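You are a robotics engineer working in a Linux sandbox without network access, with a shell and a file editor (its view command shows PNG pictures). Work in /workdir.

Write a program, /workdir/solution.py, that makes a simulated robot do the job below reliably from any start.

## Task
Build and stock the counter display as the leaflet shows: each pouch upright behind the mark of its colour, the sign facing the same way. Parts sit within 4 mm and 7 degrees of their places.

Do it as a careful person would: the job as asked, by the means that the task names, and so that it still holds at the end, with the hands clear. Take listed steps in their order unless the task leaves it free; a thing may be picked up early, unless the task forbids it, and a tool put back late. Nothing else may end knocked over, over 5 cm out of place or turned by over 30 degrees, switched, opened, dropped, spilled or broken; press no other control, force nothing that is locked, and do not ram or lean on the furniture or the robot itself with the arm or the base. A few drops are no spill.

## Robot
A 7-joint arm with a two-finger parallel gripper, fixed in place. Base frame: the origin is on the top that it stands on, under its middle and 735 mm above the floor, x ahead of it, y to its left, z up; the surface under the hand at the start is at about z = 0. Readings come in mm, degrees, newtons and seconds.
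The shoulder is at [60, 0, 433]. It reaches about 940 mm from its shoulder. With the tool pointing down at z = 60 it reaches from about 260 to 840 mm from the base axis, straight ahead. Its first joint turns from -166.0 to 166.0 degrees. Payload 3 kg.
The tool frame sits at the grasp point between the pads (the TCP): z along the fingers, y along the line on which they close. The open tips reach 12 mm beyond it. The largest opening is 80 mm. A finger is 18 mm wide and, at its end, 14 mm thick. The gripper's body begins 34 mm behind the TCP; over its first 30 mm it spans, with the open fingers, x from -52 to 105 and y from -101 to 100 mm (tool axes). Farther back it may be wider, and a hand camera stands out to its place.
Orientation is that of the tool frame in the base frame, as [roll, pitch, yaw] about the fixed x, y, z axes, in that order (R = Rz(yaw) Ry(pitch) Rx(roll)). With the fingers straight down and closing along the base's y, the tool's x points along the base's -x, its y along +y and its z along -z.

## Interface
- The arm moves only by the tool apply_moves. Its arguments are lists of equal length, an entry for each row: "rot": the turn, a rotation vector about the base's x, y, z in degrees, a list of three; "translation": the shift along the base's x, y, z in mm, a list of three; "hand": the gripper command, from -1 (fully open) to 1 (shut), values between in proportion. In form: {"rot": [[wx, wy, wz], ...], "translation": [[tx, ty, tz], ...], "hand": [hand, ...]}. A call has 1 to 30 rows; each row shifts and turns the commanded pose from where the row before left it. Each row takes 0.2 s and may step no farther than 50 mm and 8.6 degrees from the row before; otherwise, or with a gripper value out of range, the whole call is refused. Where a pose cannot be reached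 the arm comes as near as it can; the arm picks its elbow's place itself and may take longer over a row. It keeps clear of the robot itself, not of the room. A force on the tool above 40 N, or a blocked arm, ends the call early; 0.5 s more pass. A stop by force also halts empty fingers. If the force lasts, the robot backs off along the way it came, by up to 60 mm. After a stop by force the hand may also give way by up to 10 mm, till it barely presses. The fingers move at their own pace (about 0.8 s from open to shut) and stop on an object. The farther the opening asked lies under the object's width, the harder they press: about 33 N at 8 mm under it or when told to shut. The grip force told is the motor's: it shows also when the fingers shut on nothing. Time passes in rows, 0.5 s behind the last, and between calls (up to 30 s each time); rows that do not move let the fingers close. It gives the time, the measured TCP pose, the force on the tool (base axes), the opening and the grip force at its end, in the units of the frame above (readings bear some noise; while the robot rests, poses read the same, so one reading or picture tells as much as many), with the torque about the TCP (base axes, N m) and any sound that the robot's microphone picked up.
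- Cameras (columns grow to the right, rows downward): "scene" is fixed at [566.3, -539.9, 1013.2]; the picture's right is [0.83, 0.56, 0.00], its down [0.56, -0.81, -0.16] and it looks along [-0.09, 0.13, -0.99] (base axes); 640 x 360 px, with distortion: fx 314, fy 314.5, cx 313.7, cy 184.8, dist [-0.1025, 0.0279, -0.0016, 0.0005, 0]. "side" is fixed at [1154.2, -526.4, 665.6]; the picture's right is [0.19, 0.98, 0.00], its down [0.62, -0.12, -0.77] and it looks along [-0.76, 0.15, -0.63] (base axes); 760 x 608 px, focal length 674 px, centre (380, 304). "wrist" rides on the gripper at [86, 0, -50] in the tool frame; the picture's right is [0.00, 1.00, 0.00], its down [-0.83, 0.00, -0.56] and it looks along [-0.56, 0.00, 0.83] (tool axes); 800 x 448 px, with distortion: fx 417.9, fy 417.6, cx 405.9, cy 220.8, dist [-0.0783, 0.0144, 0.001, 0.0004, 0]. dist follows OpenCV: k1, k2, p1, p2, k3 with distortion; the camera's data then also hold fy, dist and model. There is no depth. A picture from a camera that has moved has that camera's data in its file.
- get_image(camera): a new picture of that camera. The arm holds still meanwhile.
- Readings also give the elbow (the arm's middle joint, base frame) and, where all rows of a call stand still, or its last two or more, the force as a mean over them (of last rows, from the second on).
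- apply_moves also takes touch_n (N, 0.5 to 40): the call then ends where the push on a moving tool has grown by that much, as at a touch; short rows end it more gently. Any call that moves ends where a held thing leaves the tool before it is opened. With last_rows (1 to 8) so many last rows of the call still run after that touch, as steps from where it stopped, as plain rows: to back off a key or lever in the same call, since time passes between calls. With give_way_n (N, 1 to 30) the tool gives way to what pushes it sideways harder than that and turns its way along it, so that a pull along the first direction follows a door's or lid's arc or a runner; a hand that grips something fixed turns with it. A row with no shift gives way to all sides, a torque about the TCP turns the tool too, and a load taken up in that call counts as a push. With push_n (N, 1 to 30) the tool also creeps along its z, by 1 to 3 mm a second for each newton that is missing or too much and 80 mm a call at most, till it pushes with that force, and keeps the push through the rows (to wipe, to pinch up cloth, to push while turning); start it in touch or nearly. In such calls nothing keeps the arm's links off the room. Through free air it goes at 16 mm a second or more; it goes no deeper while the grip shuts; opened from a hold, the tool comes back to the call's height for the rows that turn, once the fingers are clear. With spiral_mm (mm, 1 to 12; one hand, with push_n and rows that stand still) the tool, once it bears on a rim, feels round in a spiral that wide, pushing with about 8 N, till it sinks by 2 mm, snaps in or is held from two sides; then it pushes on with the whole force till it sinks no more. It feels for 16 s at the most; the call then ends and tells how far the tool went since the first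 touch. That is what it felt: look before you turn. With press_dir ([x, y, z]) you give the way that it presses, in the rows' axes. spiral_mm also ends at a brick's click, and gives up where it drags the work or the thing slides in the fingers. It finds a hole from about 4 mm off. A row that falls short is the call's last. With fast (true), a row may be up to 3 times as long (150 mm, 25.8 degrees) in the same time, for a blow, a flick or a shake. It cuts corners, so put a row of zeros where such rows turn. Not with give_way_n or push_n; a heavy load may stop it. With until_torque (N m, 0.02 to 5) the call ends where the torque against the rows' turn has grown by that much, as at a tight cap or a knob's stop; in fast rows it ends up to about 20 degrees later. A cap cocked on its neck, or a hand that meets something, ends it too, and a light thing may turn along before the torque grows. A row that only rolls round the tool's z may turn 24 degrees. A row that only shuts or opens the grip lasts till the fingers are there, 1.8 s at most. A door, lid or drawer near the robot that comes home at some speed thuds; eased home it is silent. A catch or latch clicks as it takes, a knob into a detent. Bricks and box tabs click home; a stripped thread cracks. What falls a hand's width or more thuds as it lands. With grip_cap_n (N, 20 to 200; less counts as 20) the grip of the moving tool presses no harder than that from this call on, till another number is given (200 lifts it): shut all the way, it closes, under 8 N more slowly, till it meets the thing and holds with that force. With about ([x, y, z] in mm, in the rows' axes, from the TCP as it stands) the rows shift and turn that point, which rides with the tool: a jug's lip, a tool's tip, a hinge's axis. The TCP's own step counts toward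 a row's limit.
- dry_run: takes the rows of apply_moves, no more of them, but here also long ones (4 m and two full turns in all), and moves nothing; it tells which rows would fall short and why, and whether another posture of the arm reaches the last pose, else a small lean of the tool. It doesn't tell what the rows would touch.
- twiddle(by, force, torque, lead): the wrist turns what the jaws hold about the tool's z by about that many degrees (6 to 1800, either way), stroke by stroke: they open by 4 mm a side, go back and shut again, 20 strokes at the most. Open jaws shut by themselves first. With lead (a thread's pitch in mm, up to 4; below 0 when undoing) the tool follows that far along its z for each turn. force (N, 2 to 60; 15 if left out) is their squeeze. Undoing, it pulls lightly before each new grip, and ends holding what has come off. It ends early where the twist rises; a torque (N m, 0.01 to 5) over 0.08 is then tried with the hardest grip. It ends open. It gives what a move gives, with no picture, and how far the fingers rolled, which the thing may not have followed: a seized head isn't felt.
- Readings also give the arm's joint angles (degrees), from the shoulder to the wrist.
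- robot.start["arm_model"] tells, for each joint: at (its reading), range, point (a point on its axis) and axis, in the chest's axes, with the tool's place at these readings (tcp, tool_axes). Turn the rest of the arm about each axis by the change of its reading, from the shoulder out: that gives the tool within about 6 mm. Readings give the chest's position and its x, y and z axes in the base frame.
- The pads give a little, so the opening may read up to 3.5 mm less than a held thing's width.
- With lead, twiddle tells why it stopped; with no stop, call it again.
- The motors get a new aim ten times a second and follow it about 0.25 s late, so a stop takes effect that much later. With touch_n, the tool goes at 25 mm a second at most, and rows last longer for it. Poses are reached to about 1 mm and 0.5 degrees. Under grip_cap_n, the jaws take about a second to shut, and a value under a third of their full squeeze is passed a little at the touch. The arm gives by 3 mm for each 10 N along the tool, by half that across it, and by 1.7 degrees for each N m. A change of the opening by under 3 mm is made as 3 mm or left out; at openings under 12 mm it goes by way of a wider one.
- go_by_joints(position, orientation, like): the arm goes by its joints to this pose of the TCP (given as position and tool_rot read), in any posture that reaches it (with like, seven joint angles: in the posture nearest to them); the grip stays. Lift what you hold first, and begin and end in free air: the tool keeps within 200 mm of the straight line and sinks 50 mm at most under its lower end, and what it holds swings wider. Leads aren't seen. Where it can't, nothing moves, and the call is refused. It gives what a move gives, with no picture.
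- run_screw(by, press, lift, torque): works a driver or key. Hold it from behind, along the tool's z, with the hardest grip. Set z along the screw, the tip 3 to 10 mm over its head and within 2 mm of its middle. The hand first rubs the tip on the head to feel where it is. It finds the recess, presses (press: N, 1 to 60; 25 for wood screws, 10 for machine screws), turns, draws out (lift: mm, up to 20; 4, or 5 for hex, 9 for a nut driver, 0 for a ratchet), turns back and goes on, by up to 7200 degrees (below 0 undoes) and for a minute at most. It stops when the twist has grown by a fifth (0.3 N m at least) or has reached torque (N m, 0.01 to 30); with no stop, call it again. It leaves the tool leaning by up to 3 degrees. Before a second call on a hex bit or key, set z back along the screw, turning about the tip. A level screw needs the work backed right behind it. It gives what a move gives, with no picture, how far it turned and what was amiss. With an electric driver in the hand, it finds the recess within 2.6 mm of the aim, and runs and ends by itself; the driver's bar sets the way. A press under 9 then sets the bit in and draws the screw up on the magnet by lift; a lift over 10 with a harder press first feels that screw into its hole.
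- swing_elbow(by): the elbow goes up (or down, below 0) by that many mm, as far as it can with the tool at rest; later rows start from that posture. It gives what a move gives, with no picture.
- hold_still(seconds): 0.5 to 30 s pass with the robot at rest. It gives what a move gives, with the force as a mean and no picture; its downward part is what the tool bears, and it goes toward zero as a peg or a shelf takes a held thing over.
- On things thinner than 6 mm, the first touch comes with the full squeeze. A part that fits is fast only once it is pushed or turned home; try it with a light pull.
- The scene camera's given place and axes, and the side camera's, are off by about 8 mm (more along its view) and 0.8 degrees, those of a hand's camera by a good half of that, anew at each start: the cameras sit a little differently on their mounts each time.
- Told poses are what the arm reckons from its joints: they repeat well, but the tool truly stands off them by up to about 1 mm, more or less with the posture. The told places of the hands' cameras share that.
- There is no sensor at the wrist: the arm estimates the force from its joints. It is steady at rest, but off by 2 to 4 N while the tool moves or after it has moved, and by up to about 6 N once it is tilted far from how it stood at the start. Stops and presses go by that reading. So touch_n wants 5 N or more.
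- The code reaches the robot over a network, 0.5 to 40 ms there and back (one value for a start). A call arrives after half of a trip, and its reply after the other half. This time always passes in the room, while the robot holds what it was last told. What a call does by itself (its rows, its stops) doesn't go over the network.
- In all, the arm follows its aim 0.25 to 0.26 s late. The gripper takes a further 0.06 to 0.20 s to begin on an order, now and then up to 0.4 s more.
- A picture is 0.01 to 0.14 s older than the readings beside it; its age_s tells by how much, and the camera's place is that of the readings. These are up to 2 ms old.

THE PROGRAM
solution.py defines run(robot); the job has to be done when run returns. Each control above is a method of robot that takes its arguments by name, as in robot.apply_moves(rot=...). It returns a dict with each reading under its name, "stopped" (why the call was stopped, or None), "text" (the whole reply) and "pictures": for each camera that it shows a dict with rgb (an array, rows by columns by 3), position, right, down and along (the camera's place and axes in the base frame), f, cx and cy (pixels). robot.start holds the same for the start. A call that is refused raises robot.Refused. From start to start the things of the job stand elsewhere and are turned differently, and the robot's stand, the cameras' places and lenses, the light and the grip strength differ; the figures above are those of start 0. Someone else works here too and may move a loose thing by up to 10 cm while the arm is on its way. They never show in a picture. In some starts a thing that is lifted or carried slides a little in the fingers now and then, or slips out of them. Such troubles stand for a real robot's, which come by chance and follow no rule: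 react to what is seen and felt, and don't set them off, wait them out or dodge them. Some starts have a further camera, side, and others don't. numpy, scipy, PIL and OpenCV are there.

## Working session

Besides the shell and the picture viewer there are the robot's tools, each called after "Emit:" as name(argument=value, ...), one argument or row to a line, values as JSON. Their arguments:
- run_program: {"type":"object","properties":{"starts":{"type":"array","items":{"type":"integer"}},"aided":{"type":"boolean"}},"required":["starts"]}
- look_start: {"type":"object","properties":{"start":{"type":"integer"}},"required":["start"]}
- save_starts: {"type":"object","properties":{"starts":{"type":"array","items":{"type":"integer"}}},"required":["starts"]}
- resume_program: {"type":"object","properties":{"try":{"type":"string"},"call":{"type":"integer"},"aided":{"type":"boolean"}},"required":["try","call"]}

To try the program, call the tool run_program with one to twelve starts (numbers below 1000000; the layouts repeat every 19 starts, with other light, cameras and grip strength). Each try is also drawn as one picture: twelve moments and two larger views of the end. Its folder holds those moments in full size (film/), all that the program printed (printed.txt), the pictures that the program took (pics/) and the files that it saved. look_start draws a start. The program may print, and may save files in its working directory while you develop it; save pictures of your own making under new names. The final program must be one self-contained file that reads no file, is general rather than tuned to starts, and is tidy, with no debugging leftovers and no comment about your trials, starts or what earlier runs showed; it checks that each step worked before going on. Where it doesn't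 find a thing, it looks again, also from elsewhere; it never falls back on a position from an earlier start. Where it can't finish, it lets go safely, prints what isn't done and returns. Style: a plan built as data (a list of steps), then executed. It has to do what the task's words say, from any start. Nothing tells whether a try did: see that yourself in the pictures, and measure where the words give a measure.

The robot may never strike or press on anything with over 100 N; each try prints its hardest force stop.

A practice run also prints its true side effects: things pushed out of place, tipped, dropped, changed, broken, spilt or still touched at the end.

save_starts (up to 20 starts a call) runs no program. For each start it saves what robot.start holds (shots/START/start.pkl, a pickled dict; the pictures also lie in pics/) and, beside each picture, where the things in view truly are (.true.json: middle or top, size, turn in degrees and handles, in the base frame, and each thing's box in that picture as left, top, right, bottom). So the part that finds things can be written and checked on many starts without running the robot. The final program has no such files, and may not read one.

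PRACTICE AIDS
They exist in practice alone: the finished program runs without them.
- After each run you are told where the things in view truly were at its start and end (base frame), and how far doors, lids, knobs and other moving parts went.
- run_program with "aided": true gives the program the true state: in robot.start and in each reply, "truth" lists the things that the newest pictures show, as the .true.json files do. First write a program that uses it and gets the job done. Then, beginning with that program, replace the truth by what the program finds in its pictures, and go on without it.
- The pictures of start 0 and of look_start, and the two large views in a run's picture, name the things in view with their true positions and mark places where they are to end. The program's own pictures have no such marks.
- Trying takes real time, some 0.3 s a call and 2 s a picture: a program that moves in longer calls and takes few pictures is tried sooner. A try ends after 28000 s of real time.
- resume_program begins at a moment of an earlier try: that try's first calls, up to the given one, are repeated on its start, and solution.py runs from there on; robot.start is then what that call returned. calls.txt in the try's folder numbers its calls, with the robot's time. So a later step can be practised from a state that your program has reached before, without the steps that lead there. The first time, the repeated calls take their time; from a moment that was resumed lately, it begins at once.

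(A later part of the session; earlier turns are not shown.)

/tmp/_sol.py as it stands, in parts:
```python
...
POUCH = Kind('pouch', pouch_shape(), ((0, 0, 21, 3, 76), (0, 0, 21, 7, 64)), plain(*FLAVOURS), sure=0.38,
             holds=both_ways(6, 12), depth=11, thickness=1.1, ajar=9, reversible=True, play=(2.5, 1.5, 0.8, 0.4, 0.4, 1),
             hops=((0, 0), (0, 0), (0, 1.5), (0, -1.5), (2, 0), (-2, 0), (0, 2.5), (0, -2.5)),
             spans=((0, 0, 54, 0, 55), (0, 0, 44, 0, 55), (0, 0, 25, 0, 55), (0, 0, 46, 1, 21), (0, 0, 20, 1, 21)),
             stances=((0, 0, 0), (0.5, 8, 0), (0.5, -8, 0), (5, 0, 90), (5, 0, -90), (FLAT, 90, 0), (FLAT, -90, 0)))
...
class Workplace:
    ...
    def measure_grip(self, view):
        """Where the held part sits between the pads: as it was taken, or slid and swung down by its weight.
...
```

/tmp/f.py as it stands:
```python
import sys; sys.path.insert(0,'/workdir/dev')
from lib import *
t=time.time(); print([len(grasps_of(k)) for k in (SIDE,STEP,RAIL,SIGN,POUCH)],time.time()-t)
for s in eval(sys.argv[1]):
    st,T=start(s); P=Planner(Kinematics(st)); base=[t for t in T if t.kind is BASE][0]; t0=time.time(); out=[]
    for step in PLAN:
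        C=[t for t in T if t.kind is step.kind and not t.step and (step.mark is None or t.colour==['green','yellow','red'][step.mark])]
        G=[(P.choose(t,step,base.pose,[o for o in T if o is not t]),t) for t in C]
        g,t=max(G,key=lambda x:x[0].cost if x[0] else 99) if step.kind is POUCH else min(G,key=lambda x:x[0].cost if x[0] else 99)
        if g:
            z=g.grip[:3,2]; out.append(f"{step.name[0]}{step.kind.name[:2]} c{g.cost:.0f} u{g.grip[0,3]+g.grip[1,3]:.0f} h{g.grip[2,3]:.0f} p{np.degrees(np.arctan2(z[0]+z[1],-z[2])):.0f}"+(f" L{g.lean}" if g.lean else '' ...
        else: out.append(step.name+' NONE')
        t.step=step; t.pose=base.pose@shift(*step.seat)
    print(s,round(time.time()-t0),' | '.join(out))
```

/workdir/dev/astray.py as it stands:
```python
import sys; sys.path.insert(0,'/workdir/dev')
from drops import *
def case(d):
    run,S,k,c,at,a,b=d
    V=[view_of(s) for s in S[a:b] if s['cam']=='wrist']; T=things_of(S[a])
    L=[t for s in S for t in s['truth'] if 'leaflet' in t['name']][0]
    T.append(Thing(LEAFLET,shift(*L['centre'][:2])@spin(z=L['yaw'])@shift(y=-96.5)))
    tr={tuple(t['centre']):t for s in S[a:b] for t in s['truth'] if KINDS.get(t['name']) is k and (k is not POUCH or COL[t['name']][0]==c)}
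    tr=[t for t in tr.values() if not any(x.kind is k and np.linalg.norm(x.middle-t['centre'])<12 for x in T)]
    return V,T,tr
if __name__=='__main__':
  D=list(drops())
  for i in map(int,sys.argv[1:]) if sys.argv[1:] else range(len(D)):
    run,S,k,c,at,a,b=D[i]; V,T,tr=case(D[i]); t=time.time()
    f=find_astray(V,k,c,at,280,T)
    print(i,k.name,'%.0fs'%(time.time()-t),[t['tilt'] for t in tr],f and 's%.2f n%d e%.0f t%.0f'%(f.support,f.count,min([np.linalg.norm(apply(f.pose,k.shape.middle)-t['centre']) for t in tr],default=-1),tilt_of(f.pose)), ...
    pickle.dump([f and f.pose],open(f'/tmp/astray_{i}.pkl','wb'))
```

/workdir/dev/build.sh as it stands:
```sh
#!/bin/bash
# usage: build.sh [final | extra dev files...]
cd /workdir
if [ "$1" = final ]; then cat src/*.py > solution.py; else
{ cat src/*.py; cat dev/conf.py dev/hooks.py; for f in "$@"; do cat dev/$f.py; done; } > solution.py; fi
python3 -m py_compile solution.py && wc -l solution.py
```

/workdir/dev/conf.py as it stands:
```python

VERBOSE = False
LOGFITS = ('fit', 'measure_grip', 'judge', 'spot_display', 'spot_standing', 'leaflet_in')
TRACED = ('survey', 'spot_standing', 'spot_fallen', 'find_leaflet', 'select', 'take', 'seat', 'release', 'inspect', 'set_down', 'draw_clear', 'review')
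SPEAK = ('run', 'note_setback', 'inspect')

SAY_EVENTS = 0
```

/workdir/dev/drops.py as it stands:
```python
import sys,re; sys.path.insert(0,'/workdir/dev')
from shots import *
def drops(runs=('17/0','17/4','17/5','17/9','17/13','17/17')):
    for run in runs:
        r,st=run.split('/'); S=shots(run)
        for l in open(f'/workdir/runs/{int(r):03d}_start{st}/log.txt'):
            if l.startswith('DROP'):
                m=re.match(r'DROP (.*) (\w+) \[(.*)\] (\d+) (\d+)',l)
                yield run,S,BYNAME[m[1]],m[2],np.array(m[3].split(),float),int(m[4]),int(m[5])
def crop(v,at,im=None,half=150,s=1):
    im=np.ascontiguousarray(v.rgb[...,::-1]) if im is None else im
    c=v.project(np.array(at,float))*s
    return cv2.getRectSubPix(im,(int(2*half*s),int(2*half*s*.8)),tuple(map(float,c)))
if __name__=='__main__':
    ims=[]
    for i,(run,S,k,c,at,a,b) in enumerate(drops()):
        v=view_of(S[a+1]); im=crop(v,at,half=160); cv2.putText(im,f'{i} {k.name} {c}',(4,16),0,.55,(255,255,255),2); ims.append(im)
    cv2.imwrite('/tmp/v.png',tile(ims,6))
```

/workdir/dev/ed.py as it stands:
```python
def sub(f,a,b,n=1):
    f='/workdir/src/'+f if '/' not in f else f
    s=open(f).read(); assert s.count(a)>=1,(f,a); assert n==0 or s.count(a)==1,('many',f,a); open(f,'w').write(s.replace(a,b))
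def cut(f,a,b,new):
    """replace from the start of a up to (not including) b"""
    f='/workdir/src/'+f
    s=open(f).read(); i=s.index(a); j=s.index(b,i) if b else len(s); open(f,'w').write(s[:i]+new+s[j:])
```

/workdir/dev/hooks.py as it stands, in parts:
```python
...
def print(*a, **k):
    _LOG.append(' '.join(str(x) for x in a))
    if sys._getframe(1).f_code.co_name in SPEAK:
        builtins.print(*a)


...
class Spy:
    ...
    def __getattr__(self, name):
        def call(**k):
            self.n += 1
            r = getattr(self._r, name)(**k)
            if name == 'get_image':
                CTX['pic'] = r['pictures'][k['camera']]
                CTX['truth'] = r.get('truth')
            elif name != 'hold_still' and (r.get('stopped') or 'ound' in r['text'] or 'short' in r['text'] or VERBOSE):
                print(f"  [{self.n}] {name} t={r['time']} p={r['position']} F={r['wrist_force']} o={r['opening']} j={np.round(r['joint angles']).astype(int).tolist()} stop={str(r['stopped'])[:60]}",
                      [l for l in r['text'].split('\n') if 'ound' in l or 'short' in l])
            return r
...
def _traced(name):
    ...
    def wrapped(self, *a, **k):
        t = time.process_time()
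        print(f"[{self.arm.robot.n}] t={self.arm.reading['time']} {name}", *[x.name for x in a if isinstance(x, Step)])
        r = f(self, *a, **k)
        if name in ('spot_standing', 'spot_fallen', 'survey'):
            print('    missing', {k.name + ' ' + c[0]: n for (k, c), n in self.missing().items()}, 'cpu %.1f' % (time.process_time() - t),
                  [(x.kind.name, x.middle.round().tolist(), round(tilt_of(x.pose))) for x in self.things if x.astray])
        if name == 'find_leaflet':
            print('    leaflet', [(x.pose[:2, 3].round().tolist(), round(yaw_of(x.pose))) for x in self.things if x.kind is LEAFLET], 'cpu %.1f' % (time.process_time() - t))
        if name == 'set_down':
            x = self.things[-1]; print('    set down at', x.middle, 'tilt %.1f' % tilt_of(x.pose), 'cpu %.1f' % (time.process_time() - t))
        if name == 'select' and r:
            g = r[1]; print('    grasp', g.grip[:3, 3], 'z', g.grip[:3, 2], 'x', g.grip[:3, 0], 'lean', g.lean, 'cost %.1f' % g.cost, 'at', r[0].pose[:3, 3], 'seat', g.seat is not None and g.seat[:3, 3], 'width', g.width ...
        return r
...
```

```bash
cd /workdir; export OMP_NUM_THREADS=1 OPENBLAS_NUM_THREADS=1; python3 - <<'E'
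import sys; sys.path.insert(0,'/workdir/dev')
from drops import *
D=list(drops()); I=[i for i,d in enumerate(D) if d[2] is not POUCH]; print(len(D),len(I))
open('/tmp/a0','w').write(' '.join(map(str,I[::2]))); open('/tmp/a1','w').write(' '.join(map(str,I[1::2])))
E
(python3 dev/astray.py $(cat /tmp/a0) > /tmp/e0 2>&1 & sleep 1; python3 dev/astray.py $(cat /tmp/a1) > /tmp/e1 2>&1; wait); sort -n /tmp/e0 /tmp/e1; cat dev/inject.py dev/i1.py
```

```text
34 21
0 side 12s [90] s0.92 n407 e2 t90
1 rail 11s [0] s0.89 n611 e2 t0
4 sign 11s [90] s0.87 n431 e3 t90
5 step block 9s [0] s0.99 n844 e1 t0
6 step block 11s [78] s0.90 n594 e1 t78
7 sign 12s [97] s0.94 n473 e1 t97
10 side 11s [0] s0.89 n539 e1 t0
11 rail 13s [0] s0.92 n502 e1 t1
12 rail 11s [90, 92] s0.90 n437 e1 t91
15 side 10s [91] s0.92 n410 e1 t91
17 step block 9s [90] s0.93 n394 e1 t90
18 sign 12s [9] s0.95 n719 e1 t9
21 side 10s [92] s0.91 n418 e1 t92
22 rail 9s [90] s0.89 n447 e1 t89
23 step block 9s [1] s0.99 n659 e3 t1
24 sign 11s [0] s0.96 n625 e2 t0
27 side 9s [99] s0.90 n373 e3 t98
28 rail 10s [90] s0.95 n398 e3 t90
29 rail 10s [0] s0.96 n489 e1 t0
30 rail 10s [0, 90] s0.92 n361 e1 t90
33 side 11s [91] s0.90 n359 e1 t91


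_run0, _seat0, _undone0 = run, Job.seat, Job.undone


def _seat(self, step):
    todo = CTX.setdefault('drops', None)
    if todo is None:
        CTX['rng'] = np.random.default_rng(int(abs(self.base.pose[0, 3])) // 5 + SEED)
        pool = POOL or SUBSET or range(13)
        todo = CTX['drops'] = [PLAN[i] for i in (DROPS if not isinstance(DROPS, int) else CTX['rng'].choice(pool, DROPS, replace=False))]
    if step in todo:
        todo.remove(step)
        rng = CTX['rng']
        low = rng.random() < LOW
        path = self.planner.climb(self.arm.aim, self.arm.joints, self.hand(), cloud_of(self.things), rng.uniform(50, 200) if low else CARRY)
        self.move(*[tool for tool, _ in path[1:]])
        if not low:
            goal = self.tool_for(shift(z=CARRY - step.seat[2]) @ self.grasp.seat)
            goal[2, 3] = max(goal[2, 3], self.arm.aim[2, 3])
            self.travel(between(self.arm.aim, goal, rng.uniform(*SHARE)))
        self.arm.grip(40); self.arm.rest(2); self.arm.grip(0)
        raise Trouble('injected ' + step.name + ' low' * low)
    _seat0(self, step)


Job.seat = _seat
Job.undone = lambda self: [s for s in _undone0(self) if SUBSET is None or PLAN.index(s) in SUBSET]


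SUBSET, POOL, DROPS, SHARE, SEED, LOW = None, [6, 7, 8, 9, 10, 11], 2, (0.0, 0.35), 0, 0.5
```

```bash
cd /workdir; python3 - <<'E'
import sys; sys.path.insert(0,'/workdir/dev')
from ed import *
sub('/workdir/dev/hooks.py','''            self.n += 1
''','''            self.n += 1
            if self.n > MAXCALLS or time.process_time() > MAXCPU:
                raise RuntimeError('cut off for time')
''')
sub('/workdir/dev/conf.py','SAY_EVENTS = 0','SAY_EVENTS = 0\nMAXCALLS, MAXCPU = 1500, 700')
sub('/workdir/dev/conf.py',"'spot_fallen',","'spot_fallen', 'close_in',")
E
cat > dev/i1.py <<'E'


SUBSET, POOL, DROPS, SHARE, SEED, LOW = [9, 10, 11], None, 3, (0.0, 0.35), 1, 0.5
MAXCALLS, MAXCPU = 800, 520
E
dev/build.sh i1 inject
```

```text
2319 solution.py
```

Emit:
run_program(
  starts=[1,2,4,10],
  aided=true,
)

```text
start 1: the program ran to its end; ended at 1194 s after 556 calls; force stops 0; side effects: none; picture: runs/036_start1/film.png
truly, at the start (base frame, mm): display base middle [426.0, -286.0, 12.0], turned 78.0 degrees; display side middle [56.0, -221.0, 90.0], turned 2.0 degrees; display side middle [146.0, -218.0, 90.0], turned 2.0 degrees; blue step block middle [671.0, -396.0, 37.0], turned -5.0 degrees; pink rail middle [113.0, -432.0, 24.0], turned 2.0 degrees; pink rail middle [112.0, -392.0, 24.0], turned 2.0 degrees; pink rail middle [110.0, -352.0, 24.0], turned 2.0 degrees; yellow sign board middle [109.0, -312.0, 40.0], turned 2.0 degrees; chilli pouch middle [597.0, -326.0, 52.0], turned -5.0 degrees; lime pouch middle [677.0, -334.0, 52.0], turned -5.0 degrees; cheese pouch middle [756.0, -341.0, 52.0], turned -5.0 degrees; cheese pouch middle [604.0, -247.0, 52.0], turned -5.0 degrees; chilli pouch middle [684.0, -254.0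, 52.0], turned -5.0 degrees; lime pouch middle [764.0, -261.0, 52.0], turned -5.0 degrees; display parts tray middle [109.0, -307.0, 13.0], turned 2.0 degrees
truly, at the end (base frame, mm): display base middle [426.0, -286.0, 12.0], turned 78.0 degrees; display side middle [56.0, -221.0, 90.0], turned 2.0 degrees; display side middle [146.0, -218.0, 90.0], turned 2.0 degrees; blue step block middle [671.0, -396.0, 37.0], turned -5.0 degrees; pink rail middle [113.0, -432.0, 24.0], turned 2.0 degrees; pink rail middle [112.0, -392.0, 24.0], turned 2.0 degrees; pink rail middle [110.0, -352.0, 24.0], turned 2.0 degrees; yellow sign board middle [109.0, -312.0, 40.0], turned 2.0 degrees; chilli pouch middle [597.0, -326.0, 52.0], turned -5.0 degrees; lime pouch middle [677.0, -333.0, 52.0], turned -5.0 degrees; cheese pouch middle [841.0, -410.0, 11.0], turned -160.0 degrees; cheese pouch middle [450.0, -291.0, 70.0], turned 77.0 degrees; chilli pouch middle [463.0, -233.0, 70.0], turned 77.0 degrees; lime pouch middle [438.0, -347.0, 70.0], turned -103.0 degrees; counter display leaflet middle [394.0, -5.0, 133.0], turned -4.0 degrees; pouch tray middle [681.0, -289.0, 13.0], turned -5.0 degrees
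Setback: injected front middle pouch
Setback: injected front left pouch low
Setback: injected front right pouch
The display is done.
   base [ 427.  -285.9] 77.0 marks ('green', 'yellow', 'red')
END calls 556 pics 130 time 1194.2 cpu 345

start 2: the program ran to its end; ended at 1659 s after 721 calls; force stops 0; side effects: none; picture: runs/036_start2/film.png
truly, at the start (base frame, mm): display base middle [418.0, -267.0, 12.0], turned 77.0 degrees; display side middle [63.0, -213.0, 90.0], turned 1.0 degrees; display side middle [153.0, -212.0, 90.0], turned 1.0 degrees; blue step block middle [675.0, -425.0, 37.0], turned -6.0 degrees; pink rail middle [115.0, -426.0, 24.0], turned 1.0 degrees; pink rail middle [115.0, -386.0, 24.0], turned 1.0 degrees; pink rail middle [115.0, -346.0, 24.0], turned 1.0 degrees; yellow sign board middle [114.0, -306.0, 40.0], turned 1.0 degrees; chilli pouch middle [602.0, -354.0, 52.0], turned -6.0 degrees; lime pouch middle [682.0, -363.0, 52.0], turned -6.0 degrees; cheese pouch middle [761.0, -371.0, 52.0], turned -6.0 degrees; cheese pouch middle [611.0, -275.0, 52.0], turned -6.0 degrees; chilli pouch middle [690.0, -283.0, 52.0], turned -6.0 degrees; lime pouch middle [770.0, -292.0, 52.0], turned -6.0 degrees; counter display leaflet middle [445.0, 7.0, 133.0], turned -6.0 degrees
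truly, at the end (base frame, mm): display base middle [418.0, -267.0, 12.0], turned 77.0 degrees; display side middle [63.0, -213.0, 90.0], turned 1.0 degrees; display side middle [153.0, -212.0, 90.0], turned 1.0 degrees; blue step block middle [675.0, -423.0, 37.0], turned -6.0 degrees; pink rail middle [115.0, -426.0, 24.0], turned 1.0 degrees; pink rail middle [115.0, -386.0, 24.0], turned 1.0 degrees; pink rail middle [115.0, -346.0, 24.0], turned 1.0 degrees; yellow sign board middle [114.0, -306.0, 40.0], turned 1.0 degrees; chilli pouch middle [-70.0, -332.0, 11.0], turned 143.0 degrees; lime pouch middle [725.0, -388.0, 33.0], turned -96.0 degrees; cheese pouch middle [651.0, -333.0, 29.0], turned -6.0 degrees; cheese pouch middle [442.0, -273.0, 70.0], turned 77.0 degrees; chilli pouch middle [690.0, -280.0, 52.0], turned -7.0 degrees; lime pouch middle [429.0, -332.0, 70.0], turned 77.0 degrees; display parts tray middle [114.0, -301.0, 13.0], turned 1.0 degrees
Setback: injected front middle pouch
Setback: the fingers did not get the pouch
Setback: the fingers did not get the pouch
Setback: injected front left pouch low
Setback: injected front right pouch
t.go_by_joints(position=goal[:3, 3].tolist(), orientation=angles.tolist(),
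                                      like=joints.tolist())
  File "solution.py", line 2164, in call
    raise RuntimeError('cut off for time')
RuntimeError: cut off for time

   base [ 416.5 -267.4] 77.1 marks ('green', 'yellow', 'red')
END calls 722 pics 166 time 1659.4 cpu 520

start 4: the program ran to its end; ended at 1377 s after 663 calls; force stops 0; side effects: cd green1 on the floor; picture: runs/036_start4/film.png
truly, at the start (base frame, mm): display base middle [401.0, 373.0, 12.0], turned 98.0 degrees; display side middle [707.0, 257.0, 90.0], turned 180.0 degrees; display side middle [617.0, 257.0, 90.0], turned 180.0 degrees; blue step block middle [66.0, 490.0, 37.0], turned -178.0 degrees; pink rail middle [658.0, 470.0, 24.0], turned 180.0 degrees; pink rail middle [658.0, 430.0, 24.0], turned 180.0 degrees; pink rail middle [658.0, 390.0, 24.0], turned 180.0 degrees; yellow sign board middle [658.0, 350.0, 40.0], turned 180.0 degrees; chilli pouch middle [149.0, 430.0, 52.0], turned -178.0 degrees; lime pouch middle [69.0, 427.0, 52.0], turned -178.0 degrees; cheese pouch middle [-11.0, 424.0, 52.0], turned -178.0 degrees; cheese pouch middle [152.0, 350.0, 52.0], turned -178.0 degrees; chilli pouch middle [72.0, 347.0, 52.0], turned -178.0 degrees; lime pouch middle [-8.0, 344.0, 52.0], turned -178.0 degrees; pouch tray middle [70.0, 382.0, 13.0], turned -178.0 degrees
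truly, at the end (base frame, mm): display base middle [401.0, 373.0, 12.0], turned 98.0 degrees; display side middle [707.0, 257.0, 90.0], turned 180.0 degrees; display side middle [617.0, 257.0, 90.0], turned 180.0 degrees; blue step block middle [66.0, 490.0, 37.0], turned -178.0 degrees; pink rail middle [658.0, 470.0, 24.0], turned 180.0 degrees; pink rail middle [658.0, 430.0, 24.0], turned 180.0 degrees; pink rail middle [658.0, 390.0, 24.0], turned 180.0 degrees; yellow sign board middle [658.0, 350.0, 40.0], turned 180.0 degrees; chilli pouch middle [149.0, 431.0, 52.0], turned -180.0 degrees; lime pouch middle [432.0, 320.0, 70.0], turned -82.0 degrees; cheese pouch middle [-11.0, 424.0, 52.0], turned -177.0 degrees; cheese pouch middle [424.0, 377.0, 70.0], turned -82.0 degrees; chilli pouch middle [416.0, 434.0, 70.0], turned 98.0 degrees; lime pouch middle [-639.0, 308.0, -707.0], turned 160.0 degrees; counter display leaflet middle [421.0, 40.0, 133.0], turned 178.0 degrees; display parts tray middle [658.0, 345.0, 13.0], turned 180.0 degrees
Setback: injected front middle pouch low
Setback: injected front left pouch
Setback: injected front right pouch
Setback: a swing was stopped: it found no way there; nothing moved
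The display is done.
   base [399.4 372.9] 97.9 marks ('green', 'yellow', 'red')
END calls 663 pics 167 time 1376.5 cpu 372

start 10: the program ran to its end; ended at 1494 s after 671 calls; force stops 0; side effects: cd yellow0 on the floor; cd green1 is still touched; picture: runs/036_start10/film.png
truly, at the start (base frame, mm): display base middle [411.0, -418.0, 12.0], turned 76.0 degrees; display side middle [110.0, -260.0, 90.0], turned -4.0 degrees; display side middle [200.0, -265.0, 90.0], turned -4.0 degrees; blue step block middle [696.0, -484.0, 37.0], turned -3.0 degrees; pink rail middle [147.0, -475.0, 24.0], turned -4.0 degrees; pink rail middle [149.0, -435.0, 24.0], turned -4.0 degrees; pink rail middle [152.0, -396.0, 24.0], turned -4.0 degrees; yellow sign board middle [154.0, -356.0, 40.0], turned -4.0 degrees; chilli pouch middle [620.0, -417.0, 52.0], turned -3.0 degrees; lime pouch middle [700.0, -422.0, 52.0], turned -3.0 degrees; cheese pouch middle [780.0, -426.0, 52.0], turned -3.0 degrees; cheese pouch middle [624.0, -337.0, 52.0], turned -3.0 degrees; chilli pouch middle [704.0, -342.0, 52.0], turned -3.0 degrees; lime pouch middle [784.0, -346.0, 52.0], turned -3.0 degrees; counter display leaflet middle [491.0, -44.0, 133.0], turned 9.0 degrees
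truly, at the end (base frame, mm): display base middle [411.0, -418.0, 12.0], turned 76.0 degrees; display side middle [110.0, -260.0, 90.0], turned -4.0 degrees; display side middle [200.0, -265.0, 90.0], turned -4.0 degrees; blue step block middle [696.0, -484.0, 37.0], turned -3.0 degrees; pink rail middle [147.0, -475.0, 24.0], turned -4.0 degrees; pink rail middle [149.0, -435.0, 24.0], turned -4.0 degrees; pink rail middle [152.0, -396.0, 24.0], turned -4.0 degrees; yellow sign board middle [154.0, -356.0, 40.0], turned -4.0 degrees; chilli pouch middle [620.0, -417.0, 52.0], turned -3.0 degrees; lime pouch middle [700.0, -422.0, 52.0], turned -3.0 degrees; cheese pouch middle [1121.0, -322.0, -724.0], turned -115.0 degrees; cheese pouch middle [435.0, -423.0, 70.0], turned -105.0 degrees; chilli pouch middle [704.0, -342.0, 52.0], turned -3.0 degrees; lime pouch middle [363.0, -548.0, 236.0], turned -90.0 degrees; display parts tray middle [155.0, -351.0, 13.0], turned -4.0 degrees; pouch tray middle [702.0, -377.0, 13.0], turned -3.0 degrees
Setback: injected front middle pouch
Setback: injected front left pouch low
Setback: the pouch finds no footing
Setback: the pouch finds no footing
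Setback: the pouch finds no footing
Setback: the pouch finds no footing
Setback: the pouch finds no footing
Setback: the pouch finds no footing
Setback: the pouch finds no footing
Setback: the pouch finds no footing
Setback: the pouch finds no footing
Setback: the pouch finds no footing
Setback: the pouch finds no footing
Setback: the pouch finds no footing
t.go_by_joints(position=goal[:3, 3].tolist(), orientation=angles.tolist(),
                                      like=joints.tolist())
  File "solution.py", line 2164, in call
    raise RuntimeError('cut off for time')
RuntimeError: cut off for time

   base [ 410.2 -415.9] 75.4 marks ('green', 'yellow', 'red')
END calls 672 pics 175 time 1494.1 cpu 525
```

```bash
cd /workdir; F='fit fit \[.base|spot_display|lead |leaflet|fit judge|spot_standing|select'; grep -n -v -E "$F" runs/036_start10/log.txt | sed -n '/injected front middle/,$p' | cut -c1-210 | head -120
```

```text
62:Setback: injected front middle pouch
63:[99] t=207.9 survey
64:EVENT     moved v28 call 103 cheese pouch [1121.0, -322.0, -724.0] yaw -115.0 tilt 90 from [780.0, -426.0, 52.0] yaw -3.0
72:    fit measure_grip ['pouch'] v[31, 32, 33] d=[-0.01  0.04  0.3  -0.04  0.   -0.01] s=0.67 n=100 ends=0.72
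73:    fit measure_grip ['pouch'] v[31, 32, 33] d=[-0.17 -0.13 -0.01  0.   -0.   -0.02] s=0.28 n=10 ends=0.25
74:    fit measure_grip ['pouch'] v[31, 32, 33] d=[ 0.   -0.04 -0.21  0.02  0.02  0.09] s=0.55 n=104 ends=0.73
75:    fit measure_grip ['pouch'] v[31, 32, 33] d=[-0.49 -1.06 -0.09  0.02 -0.02  0.12] s=0.10 n=39 ends=0.33
76:    fit measure_grip ['pouch'] v[31, 32, 33] d=[ 0.02  0.04  0.06 -0.01 -0.02 -0.03] s=0.64 n=100 ends=0.56
77:    fit measure_grip ['pouch'] v[31, 32, 33] d=[-0.91  0.6   0.04 -0.01 -0.01 -0.03] s=0.64 n=10 ends=0.85
78:    fit measure_grip ['pouch'] v[31, 32, 33] d=[ 0.04 -0.05 -0.29  0.07  0.02 -0.01] s=0.65 n=96 ends=0.51
79:    fit measure_grip ['pouch'] v[31, 32, 33] d=[ 0.33  0.05  0.   -0.    0.01 -0.01] s=0.02 n=34 ends=0.07
80:    fit measure_grip ['pouch'] v[31, 32, 33] d=[ 0.02 -0.    0.08 -0.02 -0.02  0.03] s=0.48 n=97 ends=0.30
81:    fit measure_grip ['pouch'] v[31, 32, 33] d=[ 0.06  0.26  0.02 -0.   -0.    0.02] s=0.04 n=34 ends=0.17
82:    fit measure_grip ['pouch'] v[31, 32, 33] d=[ 0.01  0.03  0.01 -0.01 -0.04  0.23] s=0.38 n=58 ends=0.27
83:    fit measure_grip ['pouch'] v[31, 32, 33] d=[-0.  0.  0.  0. -0.  0.] s=0.00 n=40 ends=0.00
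84:    fit measure_grip ['step block'] v[31, 32, 33] d=[-0.04  0.23 -0.5  -0.42 -0.08 -0.  ] s=0.79 n=640 ends=0.76
85:    fit measure_grip ['step block'] v[31, 32, 33] d=[-1.87 -2.09 -1.07  0.12  0.01  0.02] s=0.65 n=481 ends=0.62
86:    missing {'side card': 2, 'rail pink': 3, 'pouch yellow': 1, 'pouch green': 1, 'sign yellow': 1} cpu 14.1 []
89:    fit measure_grip ['sign'] v[34, 35, 36] d=[-0.06  0.07  0.08 -0.12 -0.11 -0.  ] s=0.88 n=688 ends=0.83
90:    fit measure_grip ['sign'] v[34, 35, 36] d=[ 0.02 -0.06 -0.11 -0.15  0.09  0.02] s=0.83 n=669 ends=0.64
91:    fit measure_grip ['rail'] v[34, 35, 36] d=[-0.08  0.07  0.16 -0.2  -0.07  0.  ] s=0.93 n=480 ends=0.68
92:    fit measure_grip ['rail'] v[34, 35, 36] d=[ 0.49 -0.13 -0.25 -0.18  0.14 -0.04] s=0.91 n=450 ends=0.51
93:    fit measure_grip ['rail'] v[34, 35, 36] d=[-0.02  0.   -0.13  0.01 -0.14 -0.  ] s=0.90 n=639 ends=0.69
94:    fit measure_grip ['rail'] v[34, 35, 36] d=[-0.02  0.    0.11 -0.02  0.11  0.01] s=0.85 n=617 ends=0.54
95:    fit measure_grip ['rail'] v[34, 35, 36] d=[-0.04  0.    0.    0.01 -0.14 -0.  ] s=0.90 n=640 ends=0.63
96:    fit measure_grip ['rail'] v[34, 35, 36] d=[ 0.04  0.02 -0.06 -0.09  0.11  0.03] s=0.87 n=611 ends=0.45
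97:    fit measure_grip ['side'] v[34, 35, 36] d=[-0.47  0.3   0.92 -0.13 -0.05 -0.08] s=0.71 n=532 ends=0.71
98:    fit measure_grip ['side'] v[34, 35, 36] d=[-1.03 -0.26  0.38  0.06  0.13 -0.07] s=0.29 n=580 ends=0.29
99:    fit measure_grip ['side'] v[34, 35, 36] d=[ 0.12 -0.17 -0.49  0.12  0.08 -0.  ] s=0.62 n=479 ends=0.66
100:    fit measure_grip ['side'] v[34, 35, 36] d=[-0.17 -3.08  0.1   0.32  0.13 -2.59] s=0.29 n=507 ends=0.28
101:    missing {'side card': 2, 'pouch yellow': 1, 'pouch green': 1} cpu 18.6 []
104:    fit measure_grip ['pouch'] v[37, 38, 39] d=[ 0.03  0.06  0.05 -0.07 -0.02  0.07] s=0.64 n=102 ends=0.61
105:    fit measure_grip ['pouch'] v[37, 38, 39] d=[-0.01 -0.05 -0.01  0.   -0.    0.01] s=0.04 n=33 ends=0.06
106:    missing {'side card': 2, 'pouch yellow': 1} cpu 6.4 []
109:    fit measure_grip ['side'] v[40, 41, 42] d=[ 0.06 -0.03 -0.15  0.01  0.03 -0.01] s=0.79 n=527 ends=0.83
110:    fit measure_grip ['side'] v[40, 41, 42] d=[0.33 0.28 0.37 0.01 0.06 0.12] s=0.28 n=572 ends=0.33
111:    fit measure_grip ['side'] v[40, 41, 42] d=[-0.28 -0.09  0.11  0.06 -0.2   0.  ] s=0.73 n=546 ends=0.77
112:    fit measure_grip ['side'] v[40, 41, 42] d=[-0.01 -0.3   0.28 -0.05 -0.24 -0.07] s=0.33 n=587 ends=0.37
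113:    missing {'side card': 1, 'pouch yellow': 1} cpu 10.3 []
116:    missing {'side card': 1, 'pouch yellow': 1} cpu 7.4 []
117:[159] t=354.9 spot_fallen
118:[159] t=354.9 close_in
119:    missing {'side card': 1, 'pouch yellow': 1} cpu 18.5 []
122:    fit measure_grip ['pouch'] v[52, 53, 54] d=[-0.03  0.02 -0.01  0.    0.02 -0.2 ] s=0.33 n=56 ends=0.60
123:    fit measure_grip ['pouch'] v[52, 53, 54] d=[0. 0. 0. 0. 0. 0.] s=0.00 n=18 ends=0.00
124:    missing {'side card': 1, 'pouch yellow': 1} cpu 6.1 []
125:[181] t=413.1 spot_fallen
126:[181] t=413.1 close_in
127:    missing {'side card': 1, 'pouch yellow': 1} cpu 19.9 []
130:    missing {'side card': 1, 'pouch yellow': 1} cpu 6.1 []
131:[191] t=456.9 spot_fallen
132:[191] t=456.9 close_in
133:    missing {'side card': 1, 'pouch yellow': 1} cpu 24.5 []
136:    missing {'side card': 1, 'pouch yellow': 1} cpu 6.4 []
137:[213] t=524.3 spot_fallen
138:[213] t=524.3 close_in
139:    missing {'side card': 1, 'pouch yellow': 1} cpu 15.3 []
142:    fit measure_grip ['side'] v[68, 69, 70] d=[-0.08 -0.13  0.56  0.09 -0.06 -0.  ] s=0.80 n=530 ends=0.86
143:    fit measure_grip ['side'] v[68, 69, 70] d=[ 0.03 -0.16  0.09 -0.12 -0.21 -0.02] s=0.35 n=479 ends=0.47
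144:    missing {'pouch yellow': 1} cpu 9.5 []
148:    missing {'pouch yellow': 1} cpu 184.2 []
151:    grasp [ 0.  0. 93.] z [-0.  0. -1.] x [ 1. -0. -0.] lean 0 cost 1.7 at [ 624.81 -335.07    5.79] seat [  0.  -24.3  24. ] width 1.1 cpu 0.3
152:[223] t=564.0 take front middle pouch
153:    fit fit ['pouch'] v[71, 72] d=[ 0.04  0.28  0.29 -0.01 -0.03  0.52] s=0.66 n=69 ends=0.75
154:    fit fit ['pouch'] v[73] d=[ 0.24 -0.28 -0.33 -0.    0.12  1.18] s=0.71 n=72 ends=0.82
155:    held cheese pouch v74 off [ 0.26  0.31 -0.2 ] tilt 0 o=1.1
156:    fit measure_grip ['pouch'] v[74] d=[ 0.44  1.78 -0.05  0.16 -0.03  0.24] s=0.74 n=34 ends=0.80
157:[243] t=611.7 seat front middle pouch
158:    held cheese pouch v75 off [0.39 1.75 0.6 ] tilt 0 o=1.1
159:    fit measure_grip ['pouch'] v[75] d=[ 0.7   1.13  0.34 -0.2   0.01  0.05] s=0.68 n=34 ends=0.70
161:    held cheese pouch v76 off [0.03 1.13 0.3 ] tilt 0 o=1.1
162:    fit measure_grip ['pouch'] v[76] d=[ 0.81  1.1   0.43 -0.17  0.    0.1 ] s=0.68 n=34 ends=0.62
164:  [255] apply_moves t=634.1 p=[435.3, -422.9, 116.9] F=[-0.6, 0.9, 1.7] o=1.1 j=[-47, 35, -1, 121, 2, 24, 55] stop=stopped in row 2: the force on the tool changed by as much a []
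165:    held cheese pouch v77 off [-0.18  0.91  0.1 ] tilt 0 o=1.1
166:    fit measure_grip ['pouch'] v[77] d=[ 0.94  1.01  0.48 -0.05  0.03  0.29] s=0.62 n=34 ends=0.70
168:[257] t=635.1 release
169:[259] t=637.3 inspect
176:    grasp [ 0.    0.   94.14] z [-0.14  0.   -0.99] x [ 0.99 -0.   -0.14] lean 0 cost 2.3 at [ 783.22 -344.91    6.05] seat [-59.1 -24.3  24. ] width 1.1 cpu 0.5
177:[269] t=656.9 take front left pouch
178:    fit fit ['pouch'] v[80, 81] d=[-1.03 -0.37 -0.21  0.01 -0.09  0.25] s=0.90 n=72 ends=0.84
179:    fit fit ['pouch'] v[82] d=[ 0.15 -0.42 -0.28  0.03  0.07  0.39] s=0.56 n=72 ends=0.58
180:    held lime pouch v83 off [-0.08 -0.39  0.34] tilt 0 o=1.1
181:    fit measure_grip ['pouch'] v[83] d=[ 0.02  2.16 -0.23  0.12  0.03  0.23] s=0.69 n=39 ends=0.80
182:Setback: injected front left pouch low
183:[295] t=695.2 survey
184:EVENT     moved v84 call 299 lime pouch [791.0, -414.0, 38.0] yaw 21.0 tilt 76 from [784.0, -346.0, 52.0] yaw -3.0
193:    fit measure_grip ['pouch'] v[87, 88, 89] d=[ 0.01  0.06  0.53 -0.06 -0.01  0.02] s=0.70 n=100 ends=0.72
194:    fit measure_grip ['pouch'] v[87, 88, 89] d=[-1.63 -0.77 -0.06  0.01 -0.04  0.11] s=0.54 n=16 ends=0.62
195:    fit measure_grip ['pouch'] v[87, 88, 89] d=[-0.07  0.05  0.5  -0.05 -0.02 -0.01] s=0.63 n=100 ends=0.72
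196:    fit measure_grip ['pouch'] v[87, 88, 89] d=[-0.26 -0.29 -0.03 -0.   -0.01  0.02] s=0.66 n=10 ends=0.87
197:    fit measure_grip ['pouch'] v[87, 88, 89] d=[ 0.04 -0.07 -0.13  0.05  0.01  0.11] s=0.69 n=97 ends=0.58
198:    fit measure_grip ['pouch'] v[87, 88, 89] d=[ 0.03  0.03  0.   -0.    0.   -0.01] s=0.02 n=36 ends=0.00
199:    fit measure_grip ['step block'] v[87, 88, 89] d=[-0.09  0.17 -0.37 -0.31 -0.17  0.01] s=0.78 n=621 ends=0.81
200:    fit measure_grip ['step block'] v[87, 88, 89] d=[-1.92 -1.56 -0.51  0.43 -0.09  0.18] s=0.58 n=481 ends=0.53
201:    missing {'side card': 2, 'rail pink': 3, 'pouch yellow': 1, 'pouch green': 2, 'sign yellow': 1} cpu 11.8 []
204:    fit measure_grip ['sign'] v[90, 91, 92] d=[-0.07  0.17 -0.   -0.28 -0.11 -0.  ] s=0.88 n=688 ends=0.83
205:    fit measure_grip ['sign'] v[90, 91, 92] d=[-0.01 -0.19  0.   -0.28  0.11 -0.01] s=0.83 n=670 ends=0.63
206:    fit measure_grip ['rail'] v[90, 91, 92] d=[-0.01  0.09 -0.09 -0.29 -0.11 -0.  ] s=0.93 n=634 ends=0.76
207:    fit measure_grip ['rail'] v[90, 91, 92] d=[ 0.01 -0.1   0.03 -0.33  0.07  0.  ] s=0.89 n=610 ends=0.48
208:    fit measure_grip ['rail'] v[90, 91, 92] d=[-0.02  0.03 -0.18 -0.1  -0.05 -0.  ] s=0.95 n=478 ends=0.76
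209:    fit measure_grip ['rail'] v[90, 91, 92] d=[ 0.35 -0.07  0.09 -0.08  0.1  -0.02] s=0.92 n=447 ends=0.56
210:    fit measure_grip ['rail'] v[90, 91, 92] d=[-0.03  0.12 -0.11 -0.39 -0.08  0.  ] s=0.91 n=640 ends=0.73
211:    fit measure_grip ['rail'] v[90, 91, 92] d=[-0.06 -0.13  0.02 -0.31  0.08  0.  ] s=0.85 n=617 ends=0.50
212:    fit measure_grip ['side'] v[90, 91, 92] d=[-0.12  0.01  0.76 -0.01 -0.09  0.01] s=0.79 n=530 ends=0.81
213:    fit measure_grip ['side'] v[90, 91, 92] d=[-1.16 -0.38  0.27  0.02  0.08 -0.19] s=0.32 n=582 ends=0.35
214:    fit measure_grip ['side'] v[90, 91, 92] d=[-0.02 -0.14 -0.4   0.09 -0.01  0.  ] s=0.78 n=475 ends=0.80
215:    fit measure_grip ['side'] v[90, 91, 92] d=[ 0.06 -2.91  0.17  0.35  0.01 -2.55] s=0.30 n=508 ends=0.29
216:    missing {'pouch yellow': 1, 'pouch green': 2} cpu 21.2 []
219:    fit measure_grip ['pouch'] v[93, 94, 95] d=[ 0.   -0.02 -0.    0.04 -0.02  0.03] s=0.67 n=86 ends=0.65
220:    fit measure_grip ['pouch'] v[93, 94, 95] d=[ 0.08  0.44  0.07 -0.01  0.   -0.02] s=0.14 n=39 ends=0.11
221:    fit measure_grip ['pouch'] v[93, 94, 95] d=[ 0.07  0.02 -0.    0.01  0.    0.01] s=0.27 n=73 ends=0.14
222:    fit measure_grip ['pouch'] v[93, 94, 95] d=[-0.  0.  0.  0. -0.  0.] s=0.00 n=5 ends=0.00
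223:    missing {'pouch yellow': 1, 'pouch green': 1} cpu 4.6 []
226:    fit measure_grip ['pouch'] v[96, 97, 98] d=[-0.09 -0.   -0.02  0.01  0.04 -0.28] s=0.49 n=57 ends=0.40
227:    fit measure_grip ['pouch'] v[96, 97, 98] d=[ 0.  0.  0.  0. -0.  0.] s=0.00 n=31 ends=0.00
228:    fit measure_grip ['pouch'] v[96, 97, 98] d=[ 0.08  0.3   0.07 -0.02  0.01 -0.09] s=0.42 n=58 ends=0.24
229:    fit measure_grip ['pouch'] v[96, 97, 98] d=[ 0. -0.  0.  0.  0. -0.] s=0.00 n=52 ends=0.00
230:    missing {'pouch green': 1} cpu 4.6 []
233:    missing {'pouch green': 1} cpu 4.6 []
234:[355] t=839.5 spot_fallen
```

```bash
cd /workdir; cat > dev/lg.sh <<'E'
#!/bin/bash
# lg.sh RUN_startN from to width
F="fit fit \[.base|spot_display|lead |leaflet|fit judge|spot_standing|select|measure_grip.* v\[[0-9]+,"
grep -n -v -E "$F" /workdir/runs/$1/log.txt | awk -F: -v a=$2 -v b=$3 '$1>=a && $1<=b' | cut -c1-${4:-200}
E
chmod +x dev/lg.sh; dev/lg.sh 036_start10 230 345
```

```text
230:    missing {'pouch green': 1} cpu 4.6 []
233:    missing {'pouch green': 1} cpu 4.6 []
234:[355] t=839.5 spot_fallen
235:[355] t=839.5 close_in
236:    missing {} cpu 13.7 [('pouch', [790.0, -413.0, 38.0], 76)]
240:    missing {} cpu 73.6 [('pouch', [790.0, -413.0, 38.0], 76)]
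241:[374] t=878.3 review
248:    grasp [ 0.    9.99 21.76] z [-0.   -0.95  0.31] x [0.   0.31 0.95] lean 0.0 cost 22.1 at [ 773.33 -372.18   26.36] seat False width 55 cpu 7.6
249:[384] t=911.9 take front left pouch
250:    fit fit ['pouch'] v[110, 111, 112] d=[ 0.59  0.67 -0.7  -0.21 -0.95  1.94] s=0.85 n=103 ends=0.74
251:    fit fit ['pouch'] v[110, 111, 112] d=[ 0.62  0.69 -0.71 -0.16 -1.01  2.27] s=0.85 n=103 ends=0.74
252:    fit fit ['pouch'] v[110, 111, 112] d=[-0.11  0.26 -0.2   1.03  0.08 -0.7 ] s=0.78 n=78 ends=0.62
253:    held lime pouch v113 off [ 0.01 -0.84  3.89] tilt 74 o=43.3
254:    fit measure_grip ['pouch'] v[113] d=[ 0.68  0.01  0.26 -0.08 -0.04  0.11] s=0.36 n=36 ends=0.52
255:    fit measure_grip ['pouch'] v[113] d=[ 0.72  0.   -3.32  0.04 -0.47  0.08] s=0.44 n=36 ends=0.64
256:    fit measure_grip ['pouch'] v[113] d=[  5.47   0.24   3.27   0.06 -16.24   0.16] s=0.39 n=36 ends=0.40
257:    fit measure_grip ['pouch'] v[113] d=[ 1.29 -0.03 -0.98 -1.91  2.08 -0.05] s=0.47 n=36 ends=0.68
258:[408] t=965.6 set_down front left pouch
259:    held lime pouch v114 off [-0.05 -0.65  3.91] tilt 74 o=43.3
260:    fit measure_grip ['pouch'] v[114] d=[ 1.65  0.72 -0.13  0.    0.27  0.01] s=0.47 n=36 ends=0.64
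261:    held lime pouch v115 off [ 0.77 -0.81  3.26] tilt 89 o=43.3
262:    fit measure_grip ['pouch'] v[115] d=[-0.9  -2.14 -0.1   0.04 -0.03 -0.09] s=0.28 n=36 ends=0.20
263:    fit measure_grip ['pouch'] v[115] d=[-1.89  1.77 14.05 -0.06 -2.72  0.3 ] s=0.64 n=36 ends=0.44
264:    fit measure_grip ['pouch'] v[115] d=[ 3.62 -2.83  2.    0.03  3.2  -0.06] s=0.58 n=36 ends=0.60
265:    fit measure_grip ['pouch'] v[115] d=[ 3.73  5.57 -0.29  0.62  1.47  0.52] s=0.69 n=36 ends=0.76
266:Setback: the pouch finds no footing
267:[420] t=992.6 survey
268:EVENT     held lime pouch v116 off [ 1.77 15.22  4.93] tilt 99 o=43.3
269:    fit measure_grip ['pouch'] v[116] d=[-1.7  -1.64 -0.55  0.07 -0.08 -0.06] s=0.61 n=36 ends=0.44
275:EVENT     held lime pouch v117 off [ 0.97 14.61  5.39] tilt 99 o=43.3
276:    fit measure_grip ['pouch'] v[117] d=[-2.08 -1.68 -0.48  0.08 -0.16 -0.05] s=0.67 n=36 ends=0.52
277:EVENT     held lime pouch v118 off [ 0.7  14.57  4.31] tilt 99 o=43.3
278:    fit measure_grip ['pouch'] v[118] d=[-2.    0.49 -0.44  0.   -0.14  0.01] s=0.69 n=36 ends=0.56
280:    missing {'pouch green': 1} cpu 2.8 []
281:[430] t=1010.4 set_down front left pouch
282:EVENT     held lime pouch v119 off [ 2.23 14.47  4.33] tilt 99 o=43.3
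283:    fit measure_grip ['pouch'] v[119] d=[-1.98  0.54 -0.44  0.04 -0.15 -0.04] s=0.64 n=36 ends=0.48
284:EVENT     held lime pouch v120 off [ 2.73 14.29  4.93] tilt 86 o=43.3
285:    fit measure_grip ['pouch'] v[120] d=[-0.49  0.   -0.24 -0.11 -0.01  0.13] s=0.69 n=36 ends=0.52
286:Setback: the pouch finds no footing
287:[441] t=1033.6 survey
288:EVENT     held lime pouch v121 off [ 2.06 14.71  4.68] tilt 99 o=43.3
289:    fit measure_grip ['pouch'] v[121] d=[-1.94 -1.63 -0.58  0.1  -0.12 -0.07] s=0.58 n=36 ends=0.44
295:EVENT     held lime pouch v122 off [ 0.46 14.51  4.46] tilt 99 o=43.3
296:    fit measure_grip ['pouch'] v[122] d=[ 2.84 -0.98  0.48  0.05  0.34 -0.02] s=0.50 n=36 ends=0.48
297:EVENT     held lime pouch v123 off [ 1.47 14.77  4.08] tilt 99 o=43.3
298:    fit measure_grip ['pouch'] v[123] d=[-2.01  0.72 -0.21 -0.04 -0.2   0.1 ] s=0.67 n=36 ends=0.52
300:    missing {'pouch green': 1} cpu 2.9 []
301:[451] t=1051.5 set_down front left pouch
302:EVENT     held lime pouch v124 off [ 2.76 14.77  4.08] tilt 99 o=43.3
303:    fit measure_grip ['pouch'] v[124] d=[-1.98  0.7  -0.17 -0.   -0.21  0.05] s=0.67 n=36 ends=0.52
304:EVENT     held lime pouch v125 off [ 2.07 14.99  4.43] tilt 86 o=43.3
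305:    fit measure_grip ['pouch'] v[125] d=[-0.64  0.01 -0.08 -0.05 -0.04  0.09] s=0.64 n=36 ends=0.44
306:Setback: the pouch finds no footing
307:[462] t=1074.4 survey
308:EVENT     held lime pouch v126 off [ 1.45 14.59  4.58] tilt 99 o=43.3
309:    fit measure_grip ['pouch'] v[126] d=[-2.09 -1.62 -0.45  0.06 -0.15  0.02] s=0.61 n=36 ends=0.48
315:EVENT     held lime pouch v127 off [ 1.18 14.63  4.77] tilt 99 o=43.3
316:    fit measure_grip ['pouch'] v[127] d=[-2.16 -1.43 -0.54  0.06 -0.15 -0.02] s=0.61 n=36 ends=0.48
317:EVENT     held lime pouch v128 off [ 0.83 14.21  5.01] tilt 99 o=43.3
318:    fit measure_grip ['pouch'] v[128] d=[-2.18  0.58 -0.53 -0.03 -0.15  0.04] s=0.69 n=36 ends=0.56
320:    missing {'pouch green': 1} cpu 3.1 []
321:[472] t=1092.4 set_down front left pouch
322:EVENT     held lime pouch v129 off [ 2.27 14.48  4.84] tilt 99 o=43.3
323:    fit measure_grip ['pouch'] v[129] d=[-2.3   0.58 -0.58 -0.05 -0.15  0.08] s=0.67 n=36 ends=0.52
324:EVENT     held lime pouch v130 off [ 2.61 14.79  4.03] tilt 86 o=43.3
325:    fit measure_grip ['pouch'] v[130] d=[-0.79 -0.11  0.25 -0.07 -0.19  0.12] s=0.67 n=36 ends=0.48
326:Setback: the pouch finds no footing
327:[485] t=1122.7 survey
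328:EVENT     held lime pouch v131 off [ 2.   14.39  4.23] tilt 99 o=43.3
329:    fit measure_grip ['pouch'] v[131] d=[-2.19 -1.45 -0.46  0.08 -0.21 -0.06] s=0.67 n=36 ends=0.56
335:EVENT     held lime pouch v132 off [ 0.62 14.39  4.25] tilt 99 o=43.3
336:    fit measure_grip ['pouch'] v[132] d=[-2.66 -1.48 -0.54  0.06 -0.24 -0.01] s=0.67 n=36 ends=0.56
337:EVENT     held lime pouch v133 off [ 0.54 14.58  4.77] tilt 99 o=43.3
338:    fit measure_grip ['pouch'] v[133] d=[-2.28  0.88 -0.11 -0.07 -0.31  0.11] s=0.69 n=36 ends=0.56
340:    missing {'pouch green': 1} cpu 3.6 []
341:[495] t=1141.1 set_down front left pouch
342:EVENT     held lime pouch v134 off [ 2.2  14.58  4.76] tilt 99 o=43.3
343:    fit measure_grip ['pouch'] v[134] d=[-2.14  0.95 -0.15 -0.04 -0.29  0.06] s=0.67 n=36 ends=0.52
344:EVENT     held lime pouch v135 off [ 2.57 14.54  4.45] tilt 86 o=43.3
345:    fit measure_grip ['pouch'] v[135] d=[-0.85  0.07  0.26 -0.09 -0.22  0.14] s=0.67 n=36 ends=0.48
```

```bash
cd /workdir; python3 dev/shots.py 36/10 3 0.66 1 96 110 112 113 115 117
```

```text
(no output)
```

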